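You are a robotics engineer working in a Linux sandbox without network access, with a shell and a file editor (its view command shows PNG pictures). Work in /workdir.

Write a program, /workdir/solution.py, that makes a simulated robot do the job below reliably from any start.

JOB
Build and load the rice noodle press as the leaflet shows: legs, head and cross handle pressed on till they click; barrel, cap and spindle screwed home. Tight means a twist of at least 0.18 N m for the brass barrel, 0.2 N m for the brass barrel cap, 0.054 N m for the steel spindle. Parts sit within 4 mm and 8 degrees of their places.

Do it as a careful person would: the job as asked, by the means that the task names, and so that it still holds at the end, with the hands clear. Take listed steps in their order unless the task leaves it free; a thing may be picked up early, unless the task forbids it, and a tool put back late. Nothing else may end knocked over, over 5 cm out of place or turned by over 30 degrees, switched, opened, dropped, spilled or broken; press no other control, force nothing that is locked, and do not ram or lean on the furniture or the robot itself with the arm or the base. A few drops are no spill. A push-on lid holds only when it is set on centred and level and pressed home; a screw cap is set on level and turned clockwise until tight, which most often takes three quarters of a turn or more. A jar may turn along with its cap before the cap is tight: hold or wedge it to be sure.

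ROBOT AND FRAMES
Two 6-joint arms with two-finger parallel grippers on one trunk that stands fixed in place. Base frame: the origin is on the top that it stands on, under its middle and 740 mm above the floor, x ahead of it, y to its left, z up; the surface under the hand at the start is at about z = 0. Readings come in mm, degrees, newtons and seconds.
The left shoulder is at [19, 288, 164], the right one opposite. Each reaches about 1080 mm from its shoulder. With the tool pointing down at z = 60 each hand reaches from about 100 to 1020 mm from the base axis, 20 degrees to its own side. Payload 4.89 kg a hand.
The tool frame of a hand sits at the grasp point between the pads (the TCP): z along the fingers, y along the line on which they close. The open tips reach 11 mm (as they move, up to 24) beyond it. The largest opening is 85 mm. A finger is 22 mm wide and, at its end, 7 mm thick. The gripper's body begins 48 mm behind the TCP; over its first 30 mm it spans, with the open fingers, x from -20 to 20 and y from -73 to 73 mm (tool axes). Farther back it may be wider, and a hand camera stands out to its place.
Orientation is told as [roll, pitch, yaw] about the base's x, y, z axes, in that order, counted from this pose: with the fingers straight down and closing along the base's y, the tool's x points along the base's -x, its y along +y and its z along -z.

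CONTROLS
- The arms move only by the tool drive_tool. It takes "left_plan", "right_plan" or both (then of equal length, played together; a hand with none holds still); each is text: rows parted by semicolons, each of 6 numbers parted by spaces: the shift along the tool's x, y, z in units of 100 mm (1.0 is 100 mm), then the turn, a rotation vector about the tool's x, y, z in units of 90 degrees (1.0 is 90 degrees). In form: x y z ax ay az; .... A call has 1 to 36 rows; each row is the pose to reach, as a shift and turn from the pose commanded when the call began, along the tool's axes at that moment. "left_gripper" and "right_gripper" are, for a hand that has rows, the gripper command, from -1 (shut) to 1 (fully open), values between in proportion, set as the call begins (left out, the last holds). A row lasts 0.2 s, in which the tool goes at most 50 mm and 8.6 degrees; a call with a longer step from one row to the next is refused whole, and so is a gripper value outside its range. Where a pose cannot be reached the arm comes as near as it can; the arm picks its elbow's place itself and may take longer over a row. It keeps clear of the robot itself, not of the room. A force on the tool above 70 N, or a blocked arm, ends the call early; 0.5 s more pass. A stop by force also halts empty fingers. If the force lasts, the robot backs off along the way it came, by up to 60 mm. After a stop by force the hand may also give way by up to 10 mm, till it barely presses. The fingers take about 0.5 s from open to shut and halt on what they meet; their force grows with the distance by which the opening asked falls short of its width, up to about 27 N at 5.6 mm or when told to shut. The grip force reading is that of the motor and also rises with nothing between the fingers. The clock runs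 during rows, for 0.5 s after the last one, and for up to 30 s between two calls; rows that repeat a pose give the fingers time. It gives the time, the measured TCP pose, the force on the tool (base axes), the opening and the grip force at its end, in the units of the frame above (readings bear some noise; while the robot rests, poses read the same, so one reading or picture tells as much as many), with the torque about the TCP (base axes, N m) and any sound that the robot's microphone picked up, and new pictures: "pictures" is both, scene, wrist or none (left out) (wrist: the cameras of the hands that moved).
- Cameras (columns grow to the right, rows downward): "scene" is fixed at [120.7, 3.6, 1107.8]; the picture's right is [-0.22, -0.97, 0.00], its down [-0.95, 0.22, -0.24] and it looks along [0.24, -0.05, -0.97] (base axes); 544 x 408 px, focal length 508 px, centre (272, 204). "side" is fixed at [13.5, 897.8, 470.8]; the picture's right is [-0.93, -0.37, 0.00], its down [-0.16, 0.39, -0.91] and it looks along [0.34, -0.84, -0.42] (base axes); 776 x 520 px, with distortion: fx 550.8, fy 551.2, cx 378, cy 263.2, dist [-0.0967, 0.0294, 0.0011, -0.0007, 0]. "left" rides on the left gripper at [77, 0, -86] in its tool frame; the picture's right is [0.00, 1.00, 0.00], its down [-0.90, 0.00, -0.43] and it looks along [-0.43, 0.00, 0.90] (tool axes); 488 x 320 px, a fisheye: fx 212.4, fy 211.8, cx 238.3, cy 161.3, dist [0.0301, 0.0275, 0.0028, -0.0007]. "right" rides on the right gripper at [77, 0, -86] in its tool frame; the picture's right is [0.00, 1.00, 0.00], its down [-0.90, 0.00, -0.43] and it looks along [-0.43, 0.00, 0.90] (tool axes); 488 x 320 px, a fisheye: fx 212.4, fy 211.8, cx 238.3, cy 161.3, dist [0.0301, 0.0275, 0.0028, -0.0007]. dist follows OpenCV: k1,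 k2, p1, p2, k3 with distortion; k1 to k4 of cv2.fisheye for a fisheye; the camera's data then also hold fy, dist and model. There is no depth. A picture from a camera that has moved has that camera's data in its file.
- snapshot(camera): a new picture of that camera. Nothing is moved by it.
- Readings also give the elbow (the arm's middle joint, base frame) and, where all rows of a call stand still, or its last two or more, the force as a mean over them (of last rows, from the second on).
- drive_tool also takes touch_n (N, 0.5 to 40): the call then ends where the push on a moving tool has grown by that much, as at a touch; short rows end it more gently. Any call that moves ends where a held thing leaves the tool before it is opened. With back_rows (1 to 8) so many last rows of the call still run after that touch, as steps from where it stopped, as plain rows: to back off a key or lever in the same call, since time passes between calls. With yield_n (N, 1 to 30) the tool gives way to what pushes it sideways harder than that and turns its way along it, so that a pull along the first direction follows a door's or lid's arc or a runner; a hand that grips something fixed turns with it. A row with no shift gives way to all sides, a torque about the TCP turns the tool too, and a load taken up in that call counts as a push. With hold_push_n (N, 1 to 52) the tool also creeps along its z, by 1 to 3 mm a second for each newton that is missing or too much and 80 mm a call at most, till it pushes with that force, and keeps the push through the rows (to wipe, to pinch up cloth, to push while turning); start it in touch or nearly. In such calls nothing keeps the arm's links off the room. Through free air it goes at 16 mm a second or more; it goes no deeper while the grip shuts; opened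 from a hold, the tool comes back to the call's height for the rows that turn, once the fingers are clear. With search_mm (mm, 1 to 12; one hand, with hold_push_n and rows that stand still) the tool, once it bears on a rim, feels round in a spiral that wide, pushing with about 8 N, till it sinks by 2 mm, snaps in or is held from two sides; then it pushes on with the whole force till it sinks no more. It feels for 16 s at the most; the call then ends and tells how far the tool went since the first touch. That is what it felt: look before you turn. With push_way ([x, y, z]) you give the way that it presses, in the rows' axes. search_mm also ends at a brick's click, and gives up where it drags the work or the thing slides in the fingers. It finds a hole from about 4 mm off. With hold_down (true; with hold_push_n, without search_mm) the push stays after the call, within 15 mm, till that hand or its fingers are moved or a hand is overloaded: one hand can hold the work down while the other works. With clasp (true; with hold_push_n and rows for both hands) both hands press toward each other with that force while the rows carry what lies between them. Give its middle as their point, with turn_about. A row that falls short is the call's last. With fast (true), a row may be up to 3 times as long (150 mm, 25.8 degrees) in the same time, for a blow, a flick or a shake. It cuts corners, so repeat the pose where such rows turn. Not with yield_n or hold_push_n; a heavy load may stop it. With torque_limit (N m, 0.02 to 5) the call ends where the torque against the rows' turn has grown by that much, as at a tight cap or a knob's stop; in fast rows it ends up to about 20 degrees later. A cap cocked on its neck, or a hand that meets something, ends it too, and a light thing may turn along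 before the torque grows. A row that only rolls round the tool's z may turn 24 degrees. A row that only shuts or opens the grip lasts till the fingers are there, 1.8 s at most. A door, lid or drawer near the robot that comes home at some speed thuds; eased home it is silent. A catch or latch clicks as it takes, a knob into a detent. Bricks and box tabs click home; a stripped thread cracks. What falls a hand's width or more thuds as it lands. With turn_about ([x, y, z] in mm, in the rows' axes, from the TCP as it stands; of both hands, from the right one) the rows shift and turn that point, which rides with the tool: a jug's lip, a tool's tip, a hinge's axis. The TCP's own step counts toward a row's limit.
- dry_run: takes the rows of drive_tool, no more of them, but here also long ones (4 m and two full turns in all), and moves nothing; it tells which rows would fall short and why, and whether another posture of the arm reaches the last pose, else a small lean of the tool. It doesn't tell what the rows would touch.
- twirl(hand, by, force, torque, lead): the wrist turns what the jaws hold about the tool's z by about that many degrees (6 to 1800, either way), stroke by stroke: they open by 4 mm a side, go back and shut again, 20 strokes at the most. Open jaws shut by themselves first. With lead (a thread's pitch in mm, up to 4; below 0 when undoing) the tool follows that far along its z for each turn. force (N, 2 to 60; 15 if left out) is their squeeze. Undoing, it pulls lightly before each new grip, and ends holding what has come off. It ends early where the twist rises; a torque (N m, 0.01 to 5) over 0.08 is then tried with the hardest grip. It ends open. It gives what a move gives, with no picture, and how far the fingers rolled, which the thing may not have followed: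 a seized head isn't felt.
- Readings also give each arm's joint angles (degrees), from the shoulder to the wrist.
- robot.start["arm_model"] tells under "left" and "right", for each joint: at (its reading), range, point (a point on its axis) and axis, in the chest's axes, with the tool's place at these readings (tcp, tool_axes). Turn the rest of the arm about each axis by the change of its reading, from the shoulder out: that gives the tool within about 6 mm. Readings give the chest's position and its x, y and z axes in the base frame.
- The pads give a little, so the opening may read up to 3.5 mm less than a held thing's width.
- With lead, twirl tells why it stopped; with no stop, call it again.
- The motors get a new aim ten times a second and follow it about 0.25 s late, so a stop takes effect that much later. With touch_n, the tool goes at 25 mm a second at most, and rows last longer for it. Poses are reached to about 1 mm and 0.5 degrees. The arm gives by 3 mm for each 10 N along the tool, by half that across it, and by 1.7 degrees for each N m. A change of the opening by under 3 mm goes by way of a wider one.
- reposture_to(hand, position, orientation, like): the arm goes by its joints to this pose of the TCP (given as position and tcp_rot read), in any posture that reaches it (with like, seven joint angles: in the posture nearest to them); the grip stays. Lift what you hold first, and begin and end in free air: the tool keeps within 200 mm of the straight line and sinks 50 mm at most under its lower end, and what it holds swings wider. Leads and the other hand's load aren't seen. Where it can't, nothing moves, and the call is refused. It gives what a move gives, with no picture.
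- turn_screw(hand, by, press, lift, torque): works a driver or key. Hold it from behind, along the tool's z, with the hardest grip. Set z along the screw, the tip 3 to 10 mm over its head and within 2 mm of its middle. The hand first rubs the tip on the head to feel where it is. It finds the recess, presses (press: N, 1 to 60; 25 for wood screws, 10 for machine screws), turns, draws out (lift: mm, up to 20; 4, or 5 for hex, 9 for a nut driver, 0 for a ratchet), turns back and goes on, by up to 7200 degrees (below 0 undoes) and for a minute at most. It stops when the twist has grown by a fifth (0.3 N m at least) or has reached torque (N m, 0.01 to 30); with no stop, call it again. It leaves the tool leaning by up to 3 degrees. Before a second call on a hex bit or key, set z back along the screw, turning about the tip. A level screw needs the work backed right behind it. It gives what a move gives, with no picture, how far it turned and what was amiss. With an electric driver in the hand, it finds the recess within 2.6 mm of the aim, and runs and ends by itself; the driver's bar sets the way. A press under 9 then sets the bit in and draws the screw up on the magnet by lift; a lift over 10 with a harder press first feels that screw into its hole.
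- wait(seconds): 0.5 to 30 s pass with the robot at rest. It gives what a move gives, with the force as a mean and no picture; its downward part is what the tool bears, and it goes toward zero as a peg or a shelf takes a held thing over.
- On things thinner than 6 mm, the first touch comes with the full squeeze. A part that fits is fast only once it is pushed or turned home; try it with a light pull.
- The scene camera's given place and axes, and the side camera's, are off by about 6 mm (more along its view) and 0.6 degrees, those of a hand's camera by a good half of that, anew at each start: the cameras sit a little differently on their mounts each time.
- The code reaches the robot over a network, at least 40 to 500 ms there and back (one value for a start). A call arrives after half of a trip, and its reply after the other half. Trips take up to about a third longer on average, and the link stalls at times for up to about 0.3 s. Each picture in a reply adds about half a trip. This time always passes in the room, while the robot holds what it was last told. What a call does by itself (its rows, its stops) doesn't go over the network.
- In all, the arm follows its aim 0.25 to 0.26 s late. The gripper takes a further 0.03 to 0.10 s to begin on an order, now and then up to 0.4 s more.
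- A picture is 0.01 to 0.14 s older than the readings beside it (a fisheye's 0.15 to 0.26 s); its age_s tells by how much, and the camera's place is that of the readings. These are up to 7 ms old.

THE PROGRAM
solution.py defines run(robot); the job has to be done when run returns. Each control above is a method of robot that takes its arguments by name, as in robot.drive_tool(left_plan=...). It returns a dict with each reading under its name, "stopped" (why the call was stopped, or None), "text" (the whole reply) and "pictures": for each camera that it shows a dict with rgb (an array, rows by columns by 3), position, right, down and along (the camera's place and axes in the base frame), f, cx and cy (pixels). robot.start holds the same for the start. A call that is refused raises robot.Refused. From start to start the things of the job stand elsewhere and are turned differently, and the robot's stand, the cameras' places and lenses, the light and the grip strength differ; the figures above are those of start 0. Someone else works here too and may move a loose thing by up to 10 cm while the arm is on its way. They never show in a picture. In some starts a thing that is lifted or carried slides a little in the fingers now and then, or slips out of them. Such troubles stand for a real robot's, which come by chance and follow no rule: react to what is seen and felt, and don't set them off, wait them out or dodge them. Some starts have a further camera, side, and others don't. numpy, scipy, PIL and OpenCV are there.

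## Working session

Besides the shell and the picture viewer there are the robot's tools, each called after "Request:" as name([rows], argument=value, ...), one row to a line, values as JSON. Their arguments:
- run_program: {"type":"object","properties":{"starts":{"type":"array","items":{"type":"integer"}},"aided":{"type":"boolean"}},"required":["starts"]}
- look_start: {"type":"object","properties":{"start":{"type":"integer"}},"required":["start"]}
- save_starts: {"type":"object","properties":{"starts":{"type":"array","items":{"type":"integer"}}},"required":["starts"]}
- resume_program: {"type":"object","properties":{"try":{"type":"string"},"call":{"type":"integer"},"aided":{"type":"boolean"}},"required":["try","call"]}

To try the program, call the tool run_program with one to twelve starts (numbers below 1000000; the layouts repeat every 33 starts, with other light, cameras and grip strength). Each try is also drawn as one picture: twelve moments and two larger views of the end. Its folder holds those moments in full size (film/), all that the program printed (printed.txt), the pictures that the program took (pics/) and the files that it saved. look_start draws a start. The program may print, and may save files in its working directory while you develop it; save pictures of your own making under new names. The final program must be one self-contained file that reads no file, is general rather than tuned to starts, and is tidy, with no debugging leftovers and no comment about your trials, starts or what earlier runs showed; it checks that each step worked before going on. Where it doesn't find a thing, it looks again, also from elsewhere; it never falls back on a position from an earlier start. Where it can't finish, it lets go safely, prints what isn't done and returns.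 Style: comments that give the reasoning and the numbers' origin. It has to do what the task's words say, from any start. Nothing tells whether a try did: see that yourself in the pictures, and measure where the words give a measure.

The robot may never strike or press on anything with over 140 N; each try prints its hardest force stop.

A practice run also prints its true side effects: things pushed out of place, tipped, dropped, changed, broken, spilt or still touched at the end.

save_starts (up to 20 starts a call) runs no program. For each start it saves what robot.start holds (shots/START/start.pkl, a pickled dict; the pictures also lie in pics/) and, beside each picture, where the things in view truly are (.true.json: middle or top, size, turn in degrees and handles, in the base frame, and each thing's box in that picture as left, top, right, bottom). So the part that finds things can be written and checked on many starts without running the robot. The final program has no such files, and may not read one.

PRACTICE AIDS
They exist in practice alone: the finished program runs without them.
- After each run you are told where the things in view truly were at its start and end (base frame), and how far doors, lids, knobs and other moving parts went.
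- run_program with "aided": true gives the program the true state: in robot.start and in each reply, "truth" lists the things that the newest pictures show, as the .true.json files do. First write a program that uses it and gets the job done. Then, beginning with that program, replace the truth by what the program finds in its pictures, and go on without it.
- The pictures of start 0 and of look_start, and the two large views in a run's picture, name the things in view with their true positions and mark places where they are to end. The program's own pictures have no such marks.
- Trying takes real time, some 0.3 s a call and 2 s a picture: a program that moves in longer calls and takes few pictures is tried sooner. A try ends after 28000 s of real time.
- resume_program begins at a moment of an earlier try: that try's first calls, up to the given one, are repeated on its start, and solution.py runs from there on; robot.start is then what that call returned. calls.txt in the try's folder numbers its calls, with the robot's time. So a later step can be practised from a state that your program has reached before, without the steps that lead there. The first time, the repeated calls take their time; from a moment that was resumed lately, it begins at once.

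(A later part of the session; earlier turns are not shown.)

View /tmp/m1.png

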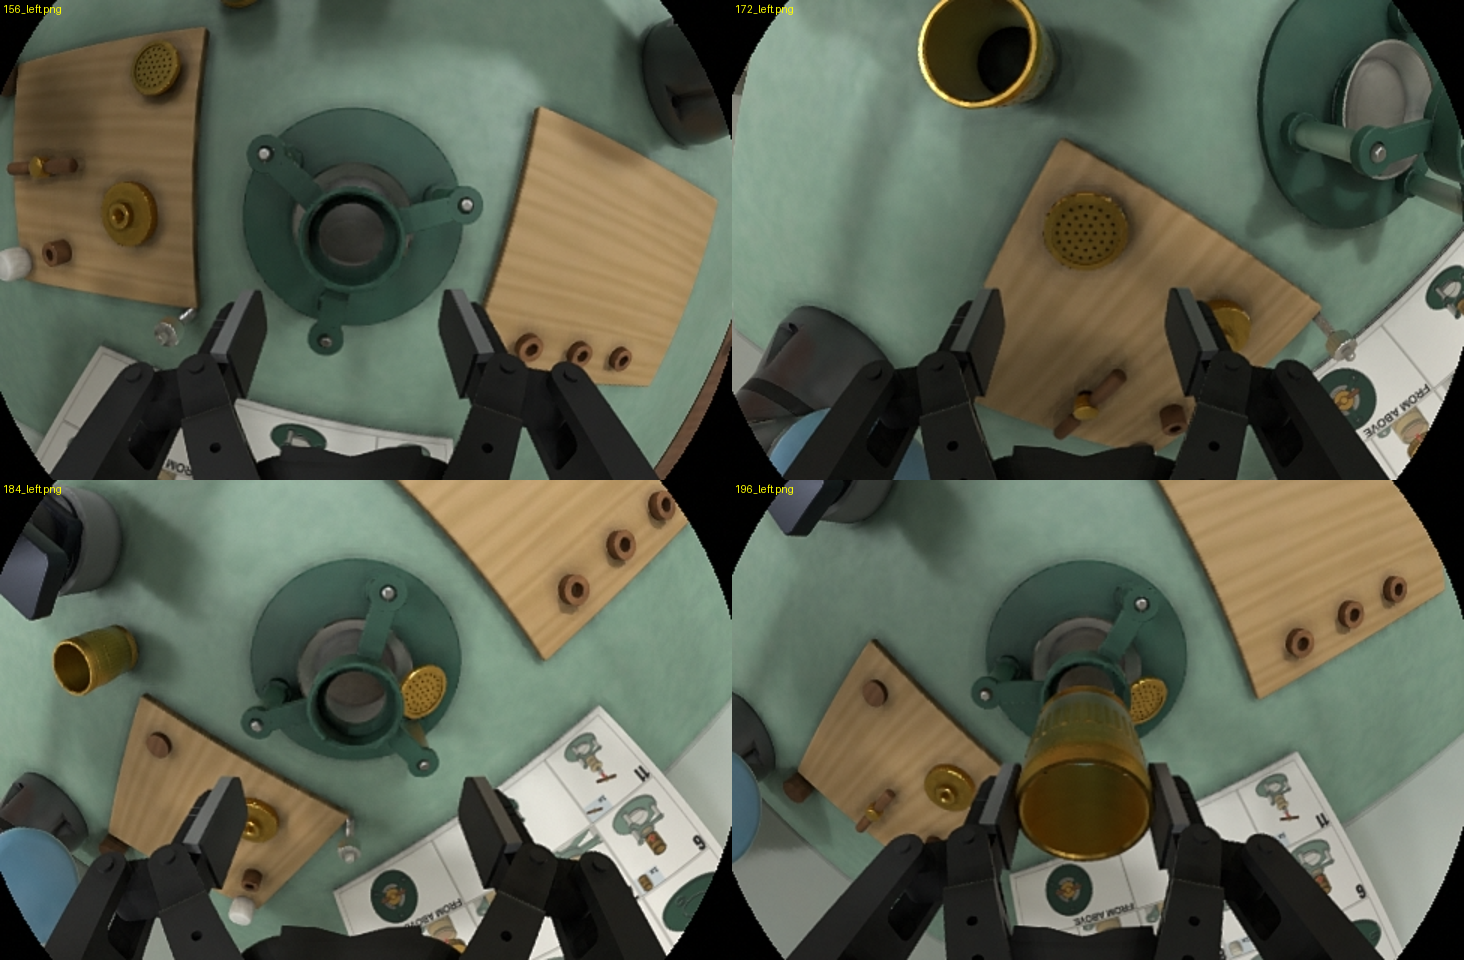

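```bash
cd /workdir && ls src; wc -l src/*; grep -n "^def \|^class \|^    def " src/s3*.py src/s4*.py | head -80
```

```text
s1_geometry.py
s2_shapes.py
s3_vision.py
s4_motion.py
s5_planning.py
s6_job.py
   228 src/s1_geometry.py
   222 src/s2_shapes.py
   455 src/s3_vision.py
   357 src/s4_motion.py
   242 src/s5_planning.py
   760 src/s6_job.py
  2264 total
src/s3_vision.py:22:class Camera:
src/s3_vision.py:25:    def __init__(self):
src/s3_vision.py:31:class View:
src/s3_vision.py:34:    def __init__(self, picture, camera, spheres):
src/s3_vision.py:49:    def pose(self):
src/s3_vision.py:53:    def eye(self):
src/s3_vision.py:56:    def project(self, points):
src/s3_vision.py:68:    def sample(self, image, points):
src/s3_vision.py:75:    def sees(self, points, things=()):
src/s3_vision.py:86:    def log_colours(self):
src/s3_vision.py:90:    def bench_colours(self):
src/s3_vision.py:95:    def classes(self):
src/s3_vision.py:112:def learn_table_colour(views):
src/s3_vision.py:120:class Scan:
src/s3_vision.py:123:    def __init__(self, thing, view, others, reach):
src/s3_vision.py:154:    def slopes(self, pivot):
src/s3_vision.py:159:    def evidence(self, blur):
src/s3_vision.py:166:def scans_of(thing, views, others, reach):
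src/s3_vision.py:173:def moved(pose, pivot, step):
src/s3_vision.py:177:def rate(thing, views, others=()):
src/s3_vision.py:185:def slide(thing, views, others, steps, reach=12):
src/s3_vision.py:196:def grid(x=0, y=0, z=0, yaw=0, step=2.0):
src/s3_vision.py:202:def adjust(things, views, others=(), cameras=(), blurs=(2.0, 1.0, 0.6)):
src/s3_vision.py:246:class Votes:
src/s3_vision.py:249:    def __init__(self, views, low, high, step):
src/s3_vision.py:258:    def of(self, colour, known=()):
src/s3_vision.py:278:    def match(self, thing, votes):
src/s3_vision.py:293:    def seeds(self, kind, poses, allowed, known):
src/s3_vision.py:317:def levels_of(kind):
src/s3_vision.py:321:def lowest(thing):
src/s3_vision.py:325:def resting_poses(kind, fallen=False):
src/s3_vision.py:341:def nearest_views(thing, views, count):
src/s3_vision.py:347:def refine(thing, views, others, blurs=(2.0, 1.0, 0.6)):
src/s3_vision.py:365:def variants(seed):
src/s3_vision.py:377:def plausible(thing, others):
src/s3_vision.py:390:def fit_from(seed, views, others):
src/s3_vision.py:405:def find(kind, votes, others, allowed=True, fallen=False, least=FAIR_SCORE):
src/s3_vision.py:419:def socket_darkness(handle, views):
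src/s3_vision.py:429:def rib_offsets(barrel, views):
src/s3_vision.py:434:    def edge_near(place, edges):
src/s3_vision.py:449:def table_edges(views):
src/s4_motion.py:14:class Room:
src/s4_motion.py:17:    def __init__(self):
src/s4_motion.py:22:    def fixed_distance(self, points):
src/s4_motion.py:40:    def thing_distance(self, points, radii, skip=()):
src/s4_motion.py:63:class Arm:
src/s4_motion.py:66:    def __init__(self, robot, side, room, readings):
src/s4_motion.py:75:    def read(self, name):
src/s4_motion.py:79:    def pose(self):
src/s4_motion.py:83:    def joints(self):
src/s4_motion.py:87:    def opening(self):
src/s4_motion.py:91:    def parked(self):
src/s4_motion.py:95:    def downward(self):
src/s4_motion.py:98:    def twist(self, worth):
src/s4_motion.py:106:    def call(self, control, **arguments):
src/s4_motion.py:121:    def look(self):
src/s4_motion.py:131:    def look_from(self, pose):
src/s4_motion.py:137:    def clearance(self, joints, opening=None, skip=(), planning=False):
src/s4_motion.py:164:    def room_at(self, pose):
src/s4_motion.py:172:    def route(self, goal, opening):
src/s4_motion.py:222:    def drive(self, poses, opening=None, **options):
src/s4_motion.py:239:    def play(self, path, speed=1.0, pace=1.0, rest=1, opening=None, **options):
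src/s4_motion.py:264:    def line(self, goal, speed=1.0, **options):
src/s4_motion.py:267:    def roll(self, angle, sink=0.0):
src/s4_motion.py:276:    def go_to(self, joints, opening=None):
src/s4_motion.py:290:    def travel(self, goal, opening=None):
src/s4_motion.py:298:    def park(self):
src/s4_motion.py:302:    def settle(self, goal, within=0.6):
src/s4_motion.py:315:    def set_opening(self, opening):
src/s4_motion.py:318:    def back_off(self, distance=70.0):
src/s4_motion.py:326:    def step_clear(self, distance):
src/s4_motion.py:332:    def viewpoint(self, target, seen_from, distance, along):
```

```bash
cd /workdir && cat src/s3*.py | sed -n 1,330p
```

```text
# ---------------------------------------------------------------------------------- seeing

# Colour classes: mean and spread of log(R/G), log(B/G) and log(G), each less the table's value.
COLOURS = {
    "table": ((0.00, -0.01, -0.10), (0.035, 0.035, 0.35)),
    "board": ((0.37, -0.22, 0.00), (0.05, 0.05, 0.35)),
    "green": ((-0.16, -0.02, -0.55), (0.07, 0.05, 0.30)),
    "brass": ((0.42, -0.70, -0.20), (0.14, 0.22, 0.50)),
    "brown": ((0.49, -0.20, -0.55), (0.05, 0.07, 0.35)),
    "pale": ((0.19, 0.04, 0.10), (0.06, 0.07, 0.55)),
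    "sheen": ((0.06, 0.01, 0.20), (0.035, 0.035, 0.25)),
    "dark": ((0.15, 0.03, -1.60), (0.08, 0.08, 0.35)),
}
CLASSES = list(COLOURS)
PIXEL = 1 / 212.0  # the angle that a pixel of a hand camera spans
FAINT_EDGE = 0.06  # relative change per pixel; the wood's grain and the noise give half of it
EDGE_NOISE = 1.5  # pixels; well over one edge's scatter, as neighbouring lines err alike


class Camera:
    """What is learnt about a hand camera: the error of its mount and the table's colour in it."""

    def __init__(self):
        self.error = np.eye(4)
        self.play = np.diag([4, 4, 4, 0.4, 0.4, 0.4])
        self.table = None


class View:
    """One picture of a hand camera, with the robot's own shape as it stood."""

    def __init__(self, picture, camera, spheres):
        self.camera, self.picture = camera, picture
        self.given = shift(picture["position"])
        axes = np.array([picture[name] for name in ("right", "down", "along")], float).T
        self.given[:3, :3] = Rotation.from_matrix(axes).as_matrix()
        self.rgb = np.asarray(picture["rgb"], np.float32) + 6
        self.chances = None
        self.robot_depth = np.full(self.rgb.shape[:2], 9999, np.float32)
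        depths = np.linalg.norm(spheres[:, :3] - self.eye, axis=1)
        columns, rows, _ = self.project(spheres[:, :3])
        for k in np.argsort(-depths):
            size = 1.08 * np.arcsin(min(1, spheres[k, 3] / depths[k])) / PIXEL
            cv2.circle(self.robot_depth, (int(columns[k]), int(rows[k])), int(size + 1), depths[k], -1)

    @property
    def pose(self):
        return self.given @ self.camera.error

    @property
    def eye(self):
        return self.pose[:3, 3]

    def project(self, points):
        """Pixel columns and rows, and whether they lie within the lens's image circle."""
        x, y, z = np.moveaxis(apply(inverse(self.pose), points), -1, 0)
        lens, aside = self.picture, np.hypot(x, y) + 1e-9
        angle = np.minimum(np.arctan2(aside, z), 1.5)
        bent = angle * np.polyval([*lens["dist"][::-1], 1], angle ** 2) / aside
        column, row = lens["cx"] + lens["f"] * bent * x, lens["cy"] + lens["fy"] * bent * y
        height, width = self.rgb.shape[:2]
        inside = (angle < 1.09) & (abs(2 * column - width) < width - 6) \
            & (abs(2 * row - height) < height - 6)
        return column.astype(np.float32), row.astype(np.float32), inside

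    def sample(self, image, points):
        column, row, inside = self.project(points)
        shape = (-1, column.shape[-1])
        values = cv2.remap(image, column.reshape(shape), row.reshape(shape), cv2.INTER_LINEAR,
                           borderMode=cv2.BORDER_REPLICATE)
        return values.reshape(column.shape + image.shape[2:]), inside

    def sees(self, points, things=()):
        """Which points lie in the picture, hidden neither by the robot nor by one of the things."""
        column, row, free = self.project(points)
        rays = points - self.eye
        length = np.linalg.norm(rays, axis=-1)
        free[free] = self.robot_depth[row[free].astype(int), column[free].astype(int)] > length[free]
        for thing in things:
            if free.any():
                free[free] = thing.first_hit(self.eye, rays[free]) > 1 - 1.5 / length[free]
        return free

    def log_colours(self):
        red, green, blue = np.log(cv2.GaussianBlur(self.rgb, (0, 0), 0.7)).transpose(2, 0, 1)
        return np.dstack([red - green, blue - green, green])

    def bench_colours(self):
        x, y = np.meshgrid(np.arange(100, 700, 8.0), np.arange(-520, 460, 8.0))
        points = np.dstack([x, y, 0 * x])
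        return self.sample(self.log_colours(), points)[0][self.sees(points)]

    def classes(self):
        """For each pixel, the chance of each colour class, out of 255."""
        if self.chances is None:
            bench, table = self.bench_colours(), self.camera.table.copy()
            same = bench[np.abs(bench - table)[:, :2].max(1) < 0.04]
            if len(same) > 100:
                table[2] = np.median(same[:, 2])
            colours = (self.log_colours() - table).astype(np.float32)
            odds = [(1 + (((colours - mean) / spread) ** 2).sum(-1) / 8) ** -5.5 / np.prod(spread)
                    for mean, spread in np.array(list(COLOURS.values()), np.float32)]
            self.chances = (255 * np.array(odds) / (np.sum(odds, 0) + 1)).round().astype(np.uint8)
            # Where wood and green blur into each other, a thin pale seam arises.
            pale = self.chances[CLASSES.index("pale")]
            pale[:] = cv2.morphologyEx(pale, cv2.MORPH_OPEN, np.ones((3, 3)))
        return self.chances


def learn_table_colour(views):
    """The table is the largest even patch among the greener half of what lies on the bench."""
    colours = np.vstack([view.bench_colours() for view in views])
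    greener = colours[colours[:, 0] < np.percentile(colours[:, 0], 50)][::7]
    alike = np.abs(greener[:, None, :2] - greener[::20, :2]).max(-1) < 0.025
    views[0].camera.table = np.median(greener[alike[:, alike.sum(0).argmax()]], 0)


class Scan:
    """How likely an edge is, on short lines across a thing's outline, out to reach pixels."""

    def __init__(self, thing, view, others, reach):
        scale = np.linalg.norm(thing.centre - view.eye) * PIXEL
        points, out, tangents, border, colours = thing.outline(
            view.eye, max(2.5 * scale, thing.radius / 25))
        keep = view.sees(points, others)
        self.points, self.out, self.border = points[keep], out[keep], border[keep]
        self.thing, self.view, self.count, self.share = thing, view, keep.sum(), keep.mean()
        if not self.count:
            return
        self.scale = np.linalg.norm(self.points - view.eye, axis=1) * PIXEL
        self.offsets = np.arange(-reach, reach + 0.1, 0.5)
        across = self.scale[:, None] * self.out
        line = self.points[:, None] + across[:, None] * self.offsets[:, None]
        aside = (self.scale[:, None] * tangents[keep])[:, None]
        rgb, inside = view.sample(view.rgb, np.array([line - aside, line, line + aside]))
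        rgb = rgb.mean(0)
        change = ndimage.gaussian_filter1d(rgb, 1.0, 1, 1) / ndimage.gaussian_filter1d(rgb, 8, 1)
        light = change.mean(-1)
        # A change of hue counts threefold, as a shadow's edge has none.
        edge = 2 * np.sqrt(light ** 2 + 9 * ((change - light[..., None]) ** 2).sum(-1)) + 1e-6
        crest = (edge / ndimage.maximum_filter1d(edge, 5, 1)) ** 12
        column, row, _ = view.project(line)
        shades = [colours[keep][:, None]]
        if thing.kind == "dough":  # down in the barrel it lies in deep shade
            shades.append(CLASSES.index("dark"))
        own = sum(ndimage.map_coordinates(view.classes(), np.broadcast_arrays(shade, row, column),
                                          float, order=1, mode="nearest") for shade in shades) / 255
        self.contrast = ndimage.correlate1d(own, np.r_[[0.25] * 4, 0, 0, 0, [-0.25] * 4], 1)
        tint = np.where(self.border[:, None], 0.4 + 0.6 * np.clip(self.contrast, 0, 1), 0.6)
        self.odds = inside.all(0) * crest * tint * edge ** 2 / (edge ** 2 + FAINT_EDGE ** 2)

    def slopes(self, pivot):
        """How many pixels each line's edge moves for a mm of shift or a degree of turn."""
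        turning = np.radians(np.cross(self.points - pivot, self.out))
        return np.hstack([self.out, turning]) / self.scale[:, None]

    def evidence(self, blur):
        """The log odds that the edge lies at each offset rather than anywhere on its line."""
        odds = ndimage.gaussian_filter1d(self.odds, 2 * blur, 1) + 0.03
        return np.log(odds / odds.mean(1, keepdims=True)) \
            + 0.5 * self.border[:, None] * self.contrast


def scans_of(thing, views, others, reach):
    near = [other for other in others if other is not thing
            and np.linalg.norm(other.centre - thing.centre) < other.radius + thing.radius + 80]
    scans = [Scan(thing, view, near, reach) for view in views]
    return [scan for scan in scans if scan.count > 5]


def moved(pose, pivot, step):
    return shift(pivot + step[:3]) @ turn(step[3:]) @ shift(-pivot) @ pose


def rate(thing, views, others=()):
    """Sets the thing's score: the mean evidence along its outline, and its weight: their sum."""
    values = [scan.evidence(0.6)[:, len(scan.offsets) // 2] for scan in scans_of(thing, views, others, 7)]
    values = np.concatenate(values + [np.zeros(10)])
    thing.score, thing.weight = values.mean(), values.sum()
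    return thing.score


def slide(thing, views, others, steps, reach=12):
    """Moves the thing by the one of the steps (shift, turn) that the pictures bear out best."""
    total = np.zeros(len(steps))
    for scan in scans_of(thing, views, others, reach):
        evidence = np.pad(scan.evidence(1.0), ((0, 0), (1, 1)))
        places = np.rint(2 * (scan.slopes(thing.centre) @ steps.T + reach) + 1).astype(int)
        total += np.take_along_axis(evidence, np.clip(places, 0, evidence.shape[1] - 1), 1).sum(0)
    thing.pose = moved(thing.pose, thing.centre, steps[total.argmax()])
    return total.max()


def grid(x=0, y=0, z=0, yaw=0, step=2.0):
    """Steps for slide, out to so many mm and degrees."""
    spans = [np.arange(-(span // step), span // step + 1) * step for span in (x, y, z, 0, 0, yaw)]
    return np.array(list(itertools.product(*spans)))


def adjust(things, views, others=(), cameras=(), blurs=(2.0, 1.0, 0.6)):
    """Least squares on the edges for the things' poses and the cameras' mounts. Each line's edge
    is the mean of its odds under a bell that narrows from round to round. A thing's play, the
    spreads of its six freedoms as columns, says how far it may stray from where it began."""
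    bodies = [*things, *cameras]
    begun = [body.error if body in cameras else body.pose for body in bodies]
    for blur in blurs:
        scans = [scan for thing in things
                 for scan in scans_of(thing, views, [*things, *others], 2 + 2.5 * blur)]
        if not scans:
            return
        slopes = np.zeros((sum(scan.count for scan in scans), len(bodies), 6))
        for scan, end in zip(scans, np.cumsum([scan.count for scan in scans])):
            rows, view = slice(end - scan.count, end), scan.view
            slopes[rows, bodies.index(scan.thing)] = scan.slopes(scan.thing.centre)
            if view.camera in cameras:
                slopes[rows, bodies.index(view.camera)] = \
                    -scan.slopes(view.eye) @ np.kron(np.eye(2), view.pose[:3, :3])
        slopes = slopes.reshape(len(slopes), -1)
        odds, offsets = np.vstack([scan.odds for scan in scans]), scans[0].offsets
        strayed, spread = [], np.zeros((6 * len(bodies),) * 2)
        for k, (body, first) in enumerate(zip(bodies, begun)):
            if body in cameras:
                strayed += [*body.error[:3, 3], *turn_of(body.error)]
            else:
                change = body.pose @ inverse(first)
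                strayed += [*body.centre - apply(inverse(change), body.centre), *turn_of(change)]
            spread[6 * k:6 * k + 6, 6 * k:6 * k + 6] = body.play @ body.play.T + 1e-6 * np.eye(6)
        stiffness, step = np.linalg.inv(spread), np.zeros(6 * len(bodies))
        for width in np.geomspace(blur, 0.6 * blur + 0.15, 8):
            near = odds * np.exp(-0.5 * ((offsets - (slopes @ step)[:, None]) / width) ** 2)
            found = near.sum(1) + 1e-9
            weighted = slopes.T * (found / (found + 0.3)) / EDGE_NOISE ** 2
            step = np.linalg.solve(weighted @ slopes + stiffness,
                                   weighted @ (near @ offsets / found) - stiffness @ strayed)
        for body, part in zip(bodies, step.reshape(-1, 6)):
            if body in cameras:
                body.error = body.error @ shift(part[:3]) @ turn(part[3:])
            else:
                body.pose = moved(body.pose, body.centre, part)


# ---------------------------------------------------------------------------------- finding

class Votes:
    """A grid of points over the bench, and how well the views agree on a colour at each."""

    def __init__(self, views, low, high, step):
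        self.views, self.step = views, step
        x, y, self.heights = map(np.arange, low, high, (step, step, 1.5 * step))
        self.points = np.stack(np.meshgrid(self.heights, x, y, indexing="ij"), -1)[..., (1, 2, 0)]
        self.pixels = np.zeros((len(views), *self.points.shape[:3]), np.int32)  # 0 where unseen
        for (k, view), (level, points) in itertools.product(enumerate(views), enumerate(self.points)):
            column, row, _ = view.project(points)
            self.pixels[k, level] = view.sees(points) * (np.rint(row) * view.rgb.shape[1] + np.rint(column))

    def of(self, colour, known=()):
        """The votes for a colour. Pixels that the known things account for speak neither for nor
        against it, and count for little. The geometric mean carves away what only one line of
        sight supports."""
        rims = [apply(thing.pose @ solid.pose, solid.edges(1e4 * X, 6.0)[0])
                for thing in known for solid in thing.solids if solid.colour == colour]
        total, count = 0.5 * np.log(0.25), 0.5
        for view, pixels in zip(self.views, self.pixels):
            chances = view.classes()[CLASSES.index(colour)] / np.float32(255)
            explained = np.zeros_like(chances)
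            for column, row, inside in map(view.project, rims):
                if inside.any():
                    hull = cv2.convexHull(np.c_[column, row].round().astype(np.int32))
                    cv2.polylines(cv2.fillConvexPoly(explained, hull, 1), [hull], True, 1, 4)
            weights = (1 - 0.75 * explained).ravel()
            weights[0] = 0
            logs = np.log(0.15 + np.where(explained, 0.1, chances)).ravel() * weights
            total, count = total + logs[pixels], count + weights[pixels]
        return (np.exp(total / count) - 0.15).astype(np.float32)

    def match(self, thing, votes):
        """For each place on the bench: the votes inside the thing less those round it."""
        span = self.step * np.arange(-(thing.radius // self.step) - 4, thing.radius // self.step + 5)
        points = np.stack(np.meshgrid(self.heights, span, span, indexing="ij"), -1)[..., (1, 2, 0)]
        points[..., :2] += thing.centre[:2]
        distance = thing.distance(points, 3.7 * self.step)
        inside = distance < 0.6 * self.step
        if thing.kind in ("leg", "spindle"):  # their sides mirror the bench; only the tops are pale
            inside[:-2] &= ~inside[2:]
        around = (distance > 1.7 * self.step) & (distance < 3.7 * self.step)
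        around &= inside.any((1, 2), keepdims=True)
        pattern = inside / (inside.sum() + 1e-9) - around / (around.sum() + 1e-9)
        return sum(cv2.filter2D(votes[level], -1, pattern[level], borderType=cv2.BORDER_REPLICATE)
                   for level in np.flatnonzero(pattern.any((1, 2))))

    def seeds(self, kind, poses, allowed, known):
        """Things of that kind in one of the poses, shifted over the bench; best matches first."""
        things = [Thing(kind, pose) for pose in poses]
        votes = self.of(SHAPES[kind][-1 if kind == "handle" else 0].colour, known)
        matches = np.array([self.match(thing, votes) for thing in things]) * allowed
        for _ in range(10):
            k, i, j = np.unravel_index(matches.argmax(), matches.shape)
            if matches[k, i, j] < 0.04:
                return
            place = self.points[0, i, j]
            yield Thing(kind, shift((place - things[k].centre) * (X + Y)) @ poses[k])
            alike = [angle_between(pose[:3, 2], poses[k][:3, 2]) < 40 for pose in poses]
            near = np.linalg.norm(self.points[0] - place, axis=-1) < 0.8 * things[k].radius
            matches *= 1 - np.outer(alike, near).reshape(matches.shape)


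# How far a part leans with one side on a board's edge: 12 mm over most of its foot's width.
LEANS = {"dish": 16, "head": 7, "disc": 18, "barrel": 16, "dough": 25, "piston": 28, "cap": 16}
POST_LEVELS = {"disc": 20, "handle": 19, "leg": 14}
ROLLERS = ("barrel", "dough", "piston", "leg", "spindle")
# A true fit scores 0.5 to 1.4, one on some other thing 0.3 at the most, one on nothing about 0.
FAIR_SCORE, POOR_SCORE, NO_SCORE = 0.4, 0.3, 0.16


def levels_of(kind):
    return (0,) if kind in FIXTURES else {0, 12, POST_LEVELS.get(kind, 0)}


def lowest(thing):
    return thing.surface(4.0)[:, 2].min()


def resting_poses(kind, fallen=False):
    """The ways a thing can rest on the bench; one that has fallen may lie any way up."""
    if kind in FIXTURES:
        return [turn(yaw * Z) for yaw in ((0,) if kind == "base" else range(-24, 25, 4))]
    yaws = {"head": range(0, 120, 8), "handle": range(0, 180, 12)}.get(kind, (0,))
    turns = [turn(yaw * Z) for yaw in yaws]
```

```bash
cd /workdir && cat dev/rv.py; cat dev/main_dev.py; ls runs/039_start150 runs/039_* -d; ls runs/042_start175; nproc; sed -n 95,222p src/s2_shapes.py
```

```text
# load the looks of a run (views.pkl) for offline replays
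import sys,glob,pickle,time,os
exec(open('/workdir/dev/ds.py').read().replace("s[123]*","s[123456]*"))
def records(run):
    out=[]
    with open(glob.glob(f'/workdir/runs/{run}/views.pkl')[0],'rb') as f:
        while True:
            try: out.append(pickle.load(f))
            except EOFError: return out
def view_of(r,cam=None):
    if cam is None: cam=Camera(); cam.error=r['error']; cam.table=r['table']
    v=View(r['pic'],cam,np.zeros((1,4))+[0,0,5000,1]); v.robot_depth=r['depth'].astype(np.float32); v.n=r['n']; v.rec=r; return v
def things_of(r): return {n:Thing(k,p) for n,(k,p) in r['things'].items()}
class FakeRobot:
    def __init__(s,st): s.start=st
def bench_for(run,count=None):
    from truth import start
    R=records(run); b=Job(FakeRobot(start(0))); cams={a.side:a.camera for a in b.arms}
    R0=[r for r in R if not r['things']]
    views=[view_of(r,cams[r['side']]) for r in R0]; b.sweep=lambda *a:views
    b.truth=[t for r in R0 for t in r['truth'] if t['name'] in NAME]
    return b,views,R
def err(th,truth):
    c=[t for t in truth if NAME.get(t['name'])==th.kind]
    if not c: return np.full(3,np.nan)
    cen=lambda t:np.array(t['centre'])-(18*heading(t['yaw']+90) if th.kind=='head' else 0)
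    return min((th.centre-cen(t) for t in c),key=np.linalg.norm)
sys.path.insert(0,'/workdir')
def job_at(run,k=-1):
    "a Job with the things as recorded at look k"
    from truth import start
    R=records(run); r=R[k] if k<0 else next(x for x in R if x['n']==k); b=Job(FakeRobot(start(0))); b.things.update(things_of(r))
    w=open(f'/workdir/runs/{run}/notes.txt').read().split('survey ')[1].split(); b.room.right_edge,b.room.left_edge=float(w[0]),float(w[1])
    return b,r
np.set_printoptions(precision=1,suppress=True,linewidth=170)


# ---- dev wrapper: logging only
import time as _time, pickle as _pickle, traceback as _tb
np.set_printoptions(precision=1,suppress=True,linewidth=170,legacy='1.25')
_SKIP=('clock','left_','right_','chest','left joints','right joints','taken','stops so far')
_NAME={'noodle press base':'base','noodle dish':'dish','pierced brass disc':'disc','rice dough roll':'dough','wooden piston':'piston','steel leg':'leg','three-armed press head':'head','brass barrel':'barrel','brass barrel cap':'cap','steel spindle':'spindle','cross handle':'handle','noodle press leaflet':'leaflet','press barrel board':'right board','press frame board':'left board'}
_G={'truth':[],'views':[],'n':0,'clock':0,'snd':''}
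def _log(*a):
    with open('log.txt','a') as f: f.write(' '.join(str(x) for x in a)+'\n')
def _note(*a):
    t=f'[{_G["n"]}|{_G["clock"]:.0f}] '+' '.join(str(x) for x in a); _log('*',t)
    with open('notes.txt','a') as f: f.write(t+'\n')
class _Logged:
    def __init__(s,robot): s.r=robot; s.start=robot.start; s.Refused=robot.Refused
    def __getattr__(s,name):
        def f(**a):
            _G['n']+=1
            short={k:(f'{v.count(";")+1}r[{" ".join("%.3g"%float(x) for x in v.split(";")[-1].split())}]' if k.endswith('_plan') else v) for k,v in a.items()}
            t0=_time.time()
            try: r=getattr(s.r,name)(**a)
            except Exception as e: _note('REFUSED',name,short,e); raise
            _G['clock']=r.get('clock') or _G['clock']
            if name=='snapshot': _G['truth']=r.get('truth') or []
            extra=[l[:150] for l in r.get('text','').split('\n') if not l.startswith(_SKIP)]
            _G['snd']+=''.join('+' if w=='snap' else '-' for w in re.findall('snap|pop',' '.join(l for l in r.get('text','').split('\n') if l.startswith('heard'))))
            x=[x for x in SIDES if x+'_plan' in a]
            _log(f'#{_G["n"]} t={r.get("clock")} r{_time.time()-t0:.1f}',name[:5],' '.join(f'{k}={v}' for k,v in short.items()),*[f'| {r[x+"_position"]} {r[x+"_tcp_rot"]} F{r[x+"_contact_force"]} T{r[x+"_torque"][2]} w{r[x+"_grip_width"]} f{r[x+"_finger_force"]}' for x in x],extra or '')
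            bad=[l for l in extra if any(w in l for w in('leant','blocked','out of reach','left the tool','thud','crack','above'))]
            if bad: _note('!!',bad)
            return r
        return f
def _err(th):
    c=[t for t in _G['truth'] if _NAME.get(t['name'])==th.kind]
    if not c: return ''
    def cen(t): return np.array(t['centre'])-(18*heading(t['yaw']+90) if th.kind=='head' else 0)
    t=min(c,key=lambda t:np.linalg.norm(cen(t)-th.centre)); return f'err{th.centre-cen(t)} tilt {tilt_of(th.pose):.0f}/{t["tilt"]}'
def _wrap(cls,name,after=None,before=None):
    old=getattr(cls,name)
    def new(s,*a,**k):
        b=before(s,*a,**k) if before else None
        r=old(s,*a,**k)
        if after: after(s,r,b,*a,**k)
        return r
    setattr(cls,name,new)
def _look(s,v,b):
    v.n=_G['n']; rec=dict(n=_G['n'],side=s.side,pic=dict(v.picture),tool=s.pose,opening=s.opening,depth=v.robot_depth.astype(np.float16),error=s.camera.error,table=s.camera.table,truth=_G['truth'],things={n:(t.kind,t.pose) for n,t in s.room.things.items()},load=s.load,hold=s.hold)
    with open('views.pkl','ab') as f: _pickle.dump(rec,f)
_wrap(Arm,'look',_look)
_wrap(Bench,'survey',lambda s,r,b:_note('survey',s.room.right_edge,s.room.left_edge,'doubted',s.doubted,[np.r_[a.camera.error[:3,3],turn_of(a.camera.error)] for a in s.arms],'; '.join(f'{n} {t.centre.round()} {t.score:.2f}'+(f' t{tilt_of(t.pose):.0f}' if t.play is LOOSE else '') for n,t in s.things.items())))
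_wrap(Bench,'search',lambda s,r,b,n:_note('found',n,s.things[n].centre,'%.2f'%s.things[n].score,'tilt %.0f'%tilt_of(s.things[n].pose),_err(s.things[n])),lambda s,n:_note('SEARCH',n))
_wrap(Bench,'inspect',lambda s,r,b,n:_note('inspect',n,'%.2f'%s.things[n].score,'tilt %.0f'%tilt_of(s.things[n].pose),_err(s.things[n])))
_wrap(Bench,'as_seen',lambda s,r,b,n,v:r is not None and (_note if r.score<.35 else _log)('  as_seen',n,'%.2f'%r.score,'moved %.1f'%gap(r.pose,s.things[n].pose),_err(s.things[n])))
_wrap(Bench,'confirm',lambda s,r,b,n,v:_note('confirm',n,'%.2f'%s.things[n].score,'moved %.1f'%gap(b,s.things[n].pose),_err(s.things[n])),lambda s,n,v:s.things[n].pose)
_wrap(Job,'plan',lambda s,r,b,n,sh:_note('PLAN',n,r[0].arm.side,tuple(r[0].grasp),'%.0f'%r[0].cost,'' if r[1] else 'STAGE') if r[0] else _note('SHOVE',n))
_wrap(Job,'grip',lambda s,r,b,a,t,w:r or _note('GRIP FAILED',a.opening,(inverse(t)@a.pose)[:3,3]))
_wrap(Bench,'fit_load',lambda s,r,b,a,v:_note('load','%.2f'%s.things[a.load].score,'' if r else 'UNCONFIRMED','d',(a.hold-b)[:3,3],turn_of(a.hold@inverse(b)),_err(s.things[a.load])),lambda s,a,v:a.hold)
_wrap(Job,'lower',lambda s,r,b,a,se:_note('lower',r,f'calls {_G["n"]-b} xyz',(a.pose-se)[:3,3],'clicked',s.readings['clicked']),lambda *a:_G['n'])
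_wrap(Job,'check_seated',lambda s,r,b,n,f=True:_note('seated' if r else 'NOT SEATED',n,_err(s.things[n]),'calls',_G['n']-b,'clicked',s.readings['clicked']),lambda *a:_G['n'])
_wrap(Job,'press',lambda s,r,b,p,f=7,w=-Z:_note('press' if w[2]<-.5 else 'SIDE',p.round(),f,_G['snd'][b:],'->',s.readings['clicked'],'' if r else 'NOT DONE'),lambda s,*a:len(_G['snd']))
_wrap(Job,'free_hands',None,lambda s,n,sl:_note('SLIP' if sl else 'TROUBLE',[(a.load,a.pose[:3,3]) for a in s.arms if a.load]))
_wrap(Job,'screw_home',lambda s,r,b,a,n:_note('screwed' if r else 'NOT TIGHT',n,'twists',_G.pop('tw',[]),'clicked',s.readings['clicked']))
_wrap(Arm,'twist',lambda s,r,b,w:_G.setdefault('tw',[]).append(round(float(r),2)))
_wrap(Job,'set_aside',None,lambda s,a,p=None:_note('ASIDE',a.load))
_rib=rib_offsets
def rib_offsets(b,v):
    r=list(_rib(b,v)); _note('RIBS',np.round(r,2).tolist(),b.pose[:3,2]); return r
_oldinit=Trouble.__init__
Trouble.__init__=lambda s,t:(_oldinit(s,t),_note('RAISE',t))[0]
_build=Job.build
def _b(s):
    try: _build(s); _note('DONE clicked',s.readings['clicked'])
    except Trouble: raise
    except Exception: _note('CRASH',_tb.format_exc()[-1500:]); raise
Job.build=_b
_run=run
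def run(robot):
    t0=_time.time()
    try: _run(_Logged(robot))
    except Exception: _note('CRASH',_tb.format_exc()[-1500:]); print('CRASH')
    import resource,os; _note('END real %.0f cpu %.0f rss %d'%(_time.time()-t0,_time.process_time(),resource.getrusage(0).ru_maxrss/1024),os.uname()[1])
runs/039_start1001
runs/039_start1006
runs/039_start154
runs/039_start155
runs/039_start156
runs/039_start157
runs/039_start158
runs/039_start159
runs/039_start160
runs/039_start161
runs/039_start162
runs/039_start163
calls.txt
film
film.png
log.txt
notes.txt
pics
printed.txt
solution.py
views.pkl
2
def rod(colour, radius, low, high, pose=np.eye(4), bevel=0.5):
    return Lathe(colour, [(0, low), (radius, low), (radius, high), (0, high)], pose, bevel)


def tube(colour, inner, outer, low, high, pose=np.eye(4), bevel=0.5):
    return Lathe(colour, [(inner, low), (outer, low), (outer, high), (inner, high)], pose, bevel)


# The kit's parts, measured in hand-camera pictures and with the fingers. Each has its origin in
# the middle of its foot and z upward as it stands in the finished press.
LEG_CIRCLE = 72.0
SPOKES = [turn(angle * Z) for angle in (0, 120, 240)]
SOCKETS = [spoke @ shift(LEG_CIRCLE, 0, 0) for spoke in SPOKES]
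HOLDERS = [shift(90, y, 0) for y in (-90, -20, 50)]
DISC_POST, HANDLE_POST = shift(-90, 90, 0), shift(-5, -55, 0) @ turn(90 * Z)
LEAFLET_SLOPE = 63.0
SHAPES = {
    "base": [rod("green", 94, 0, 10, bevel=0.8)]
    + [tube("green", 5.9, 12.2, 10, 21, socket) for socket in SOCKETS],
    "leg": [Lathe("pale", [(0, 0), (5.7, 0), (5.7, 10), (8.5, 10), (8.5, 62.6), (4.2, 62.6),
                           (4.2, 72), (0, 72)])],
    "dish": [Lathe("pale", [(0, 0), (35.5, 0), (47.4, 18.6), (35, 1.9), (0, 1.9)], bevel=0)],
    "head": [Lathe("green", [(20.3, 0), (30, 0), (30, 23), (26.4, 23), (26.4, 7), (20.3, 7)], bevel=1)]
    + [tube("green", 4.9, 11.7, 3, 9, socket) for socket in SOCKETS]
    + [Block("green", (29, -7.7, 3.5), (63, 7.7, 8.7), spoke) for spoke in SPOKES],
    "disc": [rod("brass", 24.8, 0, 6, bevel=0.8)],
    "barrel": [tube("brass", 21.3, 25.1, 0, 68, bevel=1.2)],
    "dough": [rod("pale", 18, 0, 34, bevel=4.5)],
    "piston": [rod("brown", 20, 0, 26, bevel=1.3)],
    "cap": [Lathe("brass", [(26, 0), (29.5, 0), (29.5, 13), (11, 13), (11, 22), (5.3, 22), (5.3, 9),
                            (26, 9)], bevel=0.8)],
    "spindle": [Lathe("pale", [(0, 0), (4.3, 0), (4.3, 39.7), (11.4, 39.7), (11.4, 54.3), (4.1, 54.3),
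                               (4.1, 64), (0, 64)])],
    "handle": [Lathe("brass", [(4.5, 0), (10.9, 0), (10.9, 15.6), (0, 15.6), (0, 10), (4.5, 10)],
                     bevel=1.5)]
    + [Lathe("brown", [(0, 10), (4.5, 10), (4.5, 17), (6.6, 22), (6.6, 55), (0, 55)],
             shift(0, 0, 9) @ turn(way * Y), 2) for way in (-90, 90)],
    "left board": [Block("board", (-130.2, -150.2, 1.5), (130.2, 150.2, 12), bevel=1.5)]
    + [tube("brown", 5, 12.3, 12, 24, holder) for holder in HOLDERS],
    "right board": [Block("board", (-130.2, -130.2, 1.5), (130.2, 130.2, 12), bevel=1.5),
                    rod("brown", 15, 12, 20, DISC_POST), rod("brown", 4, 12, 19, HANDLE_POST),
                    tube("brown", 5, 12, 12, 34, shift(85, -40, 0))],
    "leaflet": [Block("pale", (0, -210, -2), (297, 210, 0), turn(-LEAFLET_SLOPE * Y), 0)],
}


FIXTURES = ("base", "left board", "right board", "leaflet")
FLAT = np.diag([20, 20, 0.3, 0.3, 0.3, 20])  # the play of a thing that stands on a known level
LOOSE = np.diag([20, 20, 8, 12, 12, 20])


class Thing:
    """A part of the kit, a board or the leaflet, at the pose where it was last seen."""

    def __init__(self, kind, pose):
        self.kind, self.pose, self.solids = kind, pose, SHAPES[kind]
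        corners = np.vstack([apply(s.pose, list(itertools.product(*zip(s.low, s.high))))
                             for s in self.solids])
        self.low, self.high = corners.min(0), corners.max(0)
        self.radius = np.linalg.norm(self.high - self.low) / 2
        self.score = self.weight = 0.0  # how well the pictures bear the pose out
        self.play = FLAT
        self.views = []  # those that show it where it is now
        self.inspected = False

    @property
    def centre(self):
        return apply(self.pose, (self.low + self.high) / 2 * (1 if self.kind == "leaflet" else Z))

    def surface(self, step):
        """Points along all rims and edges, about a step apart."""
        return np.vstack([apply(self.pose @ solid.pose, solid.edges(1e4 * X, step)[0])
                          for solid in self.solids])

    def distance(self, points, exact_within=30.0):
        """Signed distance from the surface; farther out, that from the bounding box."""
        local = apply(inverse(self.pose), points)
        distance = box_distance(local, self.low, self.high)
        near = distance < exact_within
        if near.any():
            distance[near] = np.min([s.distance(apply(s.back, local[near])) for s in self.solids], 0)
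        return distance

    def first_hit(self, eye, rays):
        first = np.full(len(rays), np.inf)
        for solid in self.solids:
            back = solid.back @ inverse(self.pose)
            start, turned = apply(back, eye), rays @ back[:3, :3].T
            middle = (solid.low + solid.high) / 2 - start
            near = np.linalg.norm(np.cross(unit(turned), middle), axis=1) \
                < np.linalg.norm(solid.high - solid.low) / 2
            if near.any():
                first[near] = np.minimum(first[near], solid.first_hit(start, turned[near]))
        return first

    def outline(self, eye, step):
        """The edges seen from the eye: points, outward directions square to the line of sight,
        tangents, whether each borders on the background, and the colour class inside."""
        rows, bevels, colours = [], [], []
        for solid in self.solids:
            pose = self.pose @ solid.pose
            edges = solid.edges(apply(inverse(pose), eye), step) @ pose[:3, :3].T
            edges[0] += pose[:3, 3]
            rows.append(edges)
            bevels += [solid.bevel] * edges.shape[1]
            colours += [CLASSES.index(solid.colour)] * edges.shape[1]
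        points, tangents, first, second = np.concatenate(rows, 1)
        sight = unit(eye - points)
        facing = np.array([dot(first, sight), dot(second, sight)])
        between = unit(first + second)
        out = np.cross(sight, tangents)
        across = np.linalg.norm(out, axis=1) > 0.2
        out = unit(out) * np.where(dot(out, between) < 0, -1, 1)[:, None]
        convex = dot(np.cross(first, second), tangents) > -1e-6
        contour = convex & (facing.min(0) < 1e-3)
        # An edge is rounded off; what shows of it is its silhouette, or the middle of the bend.
        rounded = np.where(contour[:, None], out, between) \
            - (first + second) / (1 + dot(first, second))[:, None]
        probes = points + 0.4 * between + 0.6 * sight
        points = points + (np.array(bevels) * convex)[:, None] * rounded
        keep = across & (facing.max(0) > -1e-3) & (contour | (dot(first, second) < 0.9))
        keep[keep] = self.first_hit(eye, probes[keep] - eye) > 1
        border = contour[keep] & np.isinf(self.first_hit(eye, (probes + 2 * out)[keep] - eye))
        return points[keep], out[keep], tangents[keep], border, np.array(colours)[keep]


def end_over_end(thing):
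    return thing.pose @ shift(0, 0, thing.high[2]) @ turn(180 * X)ls: cannot access 'runs/039_start150': No such file or directory
```

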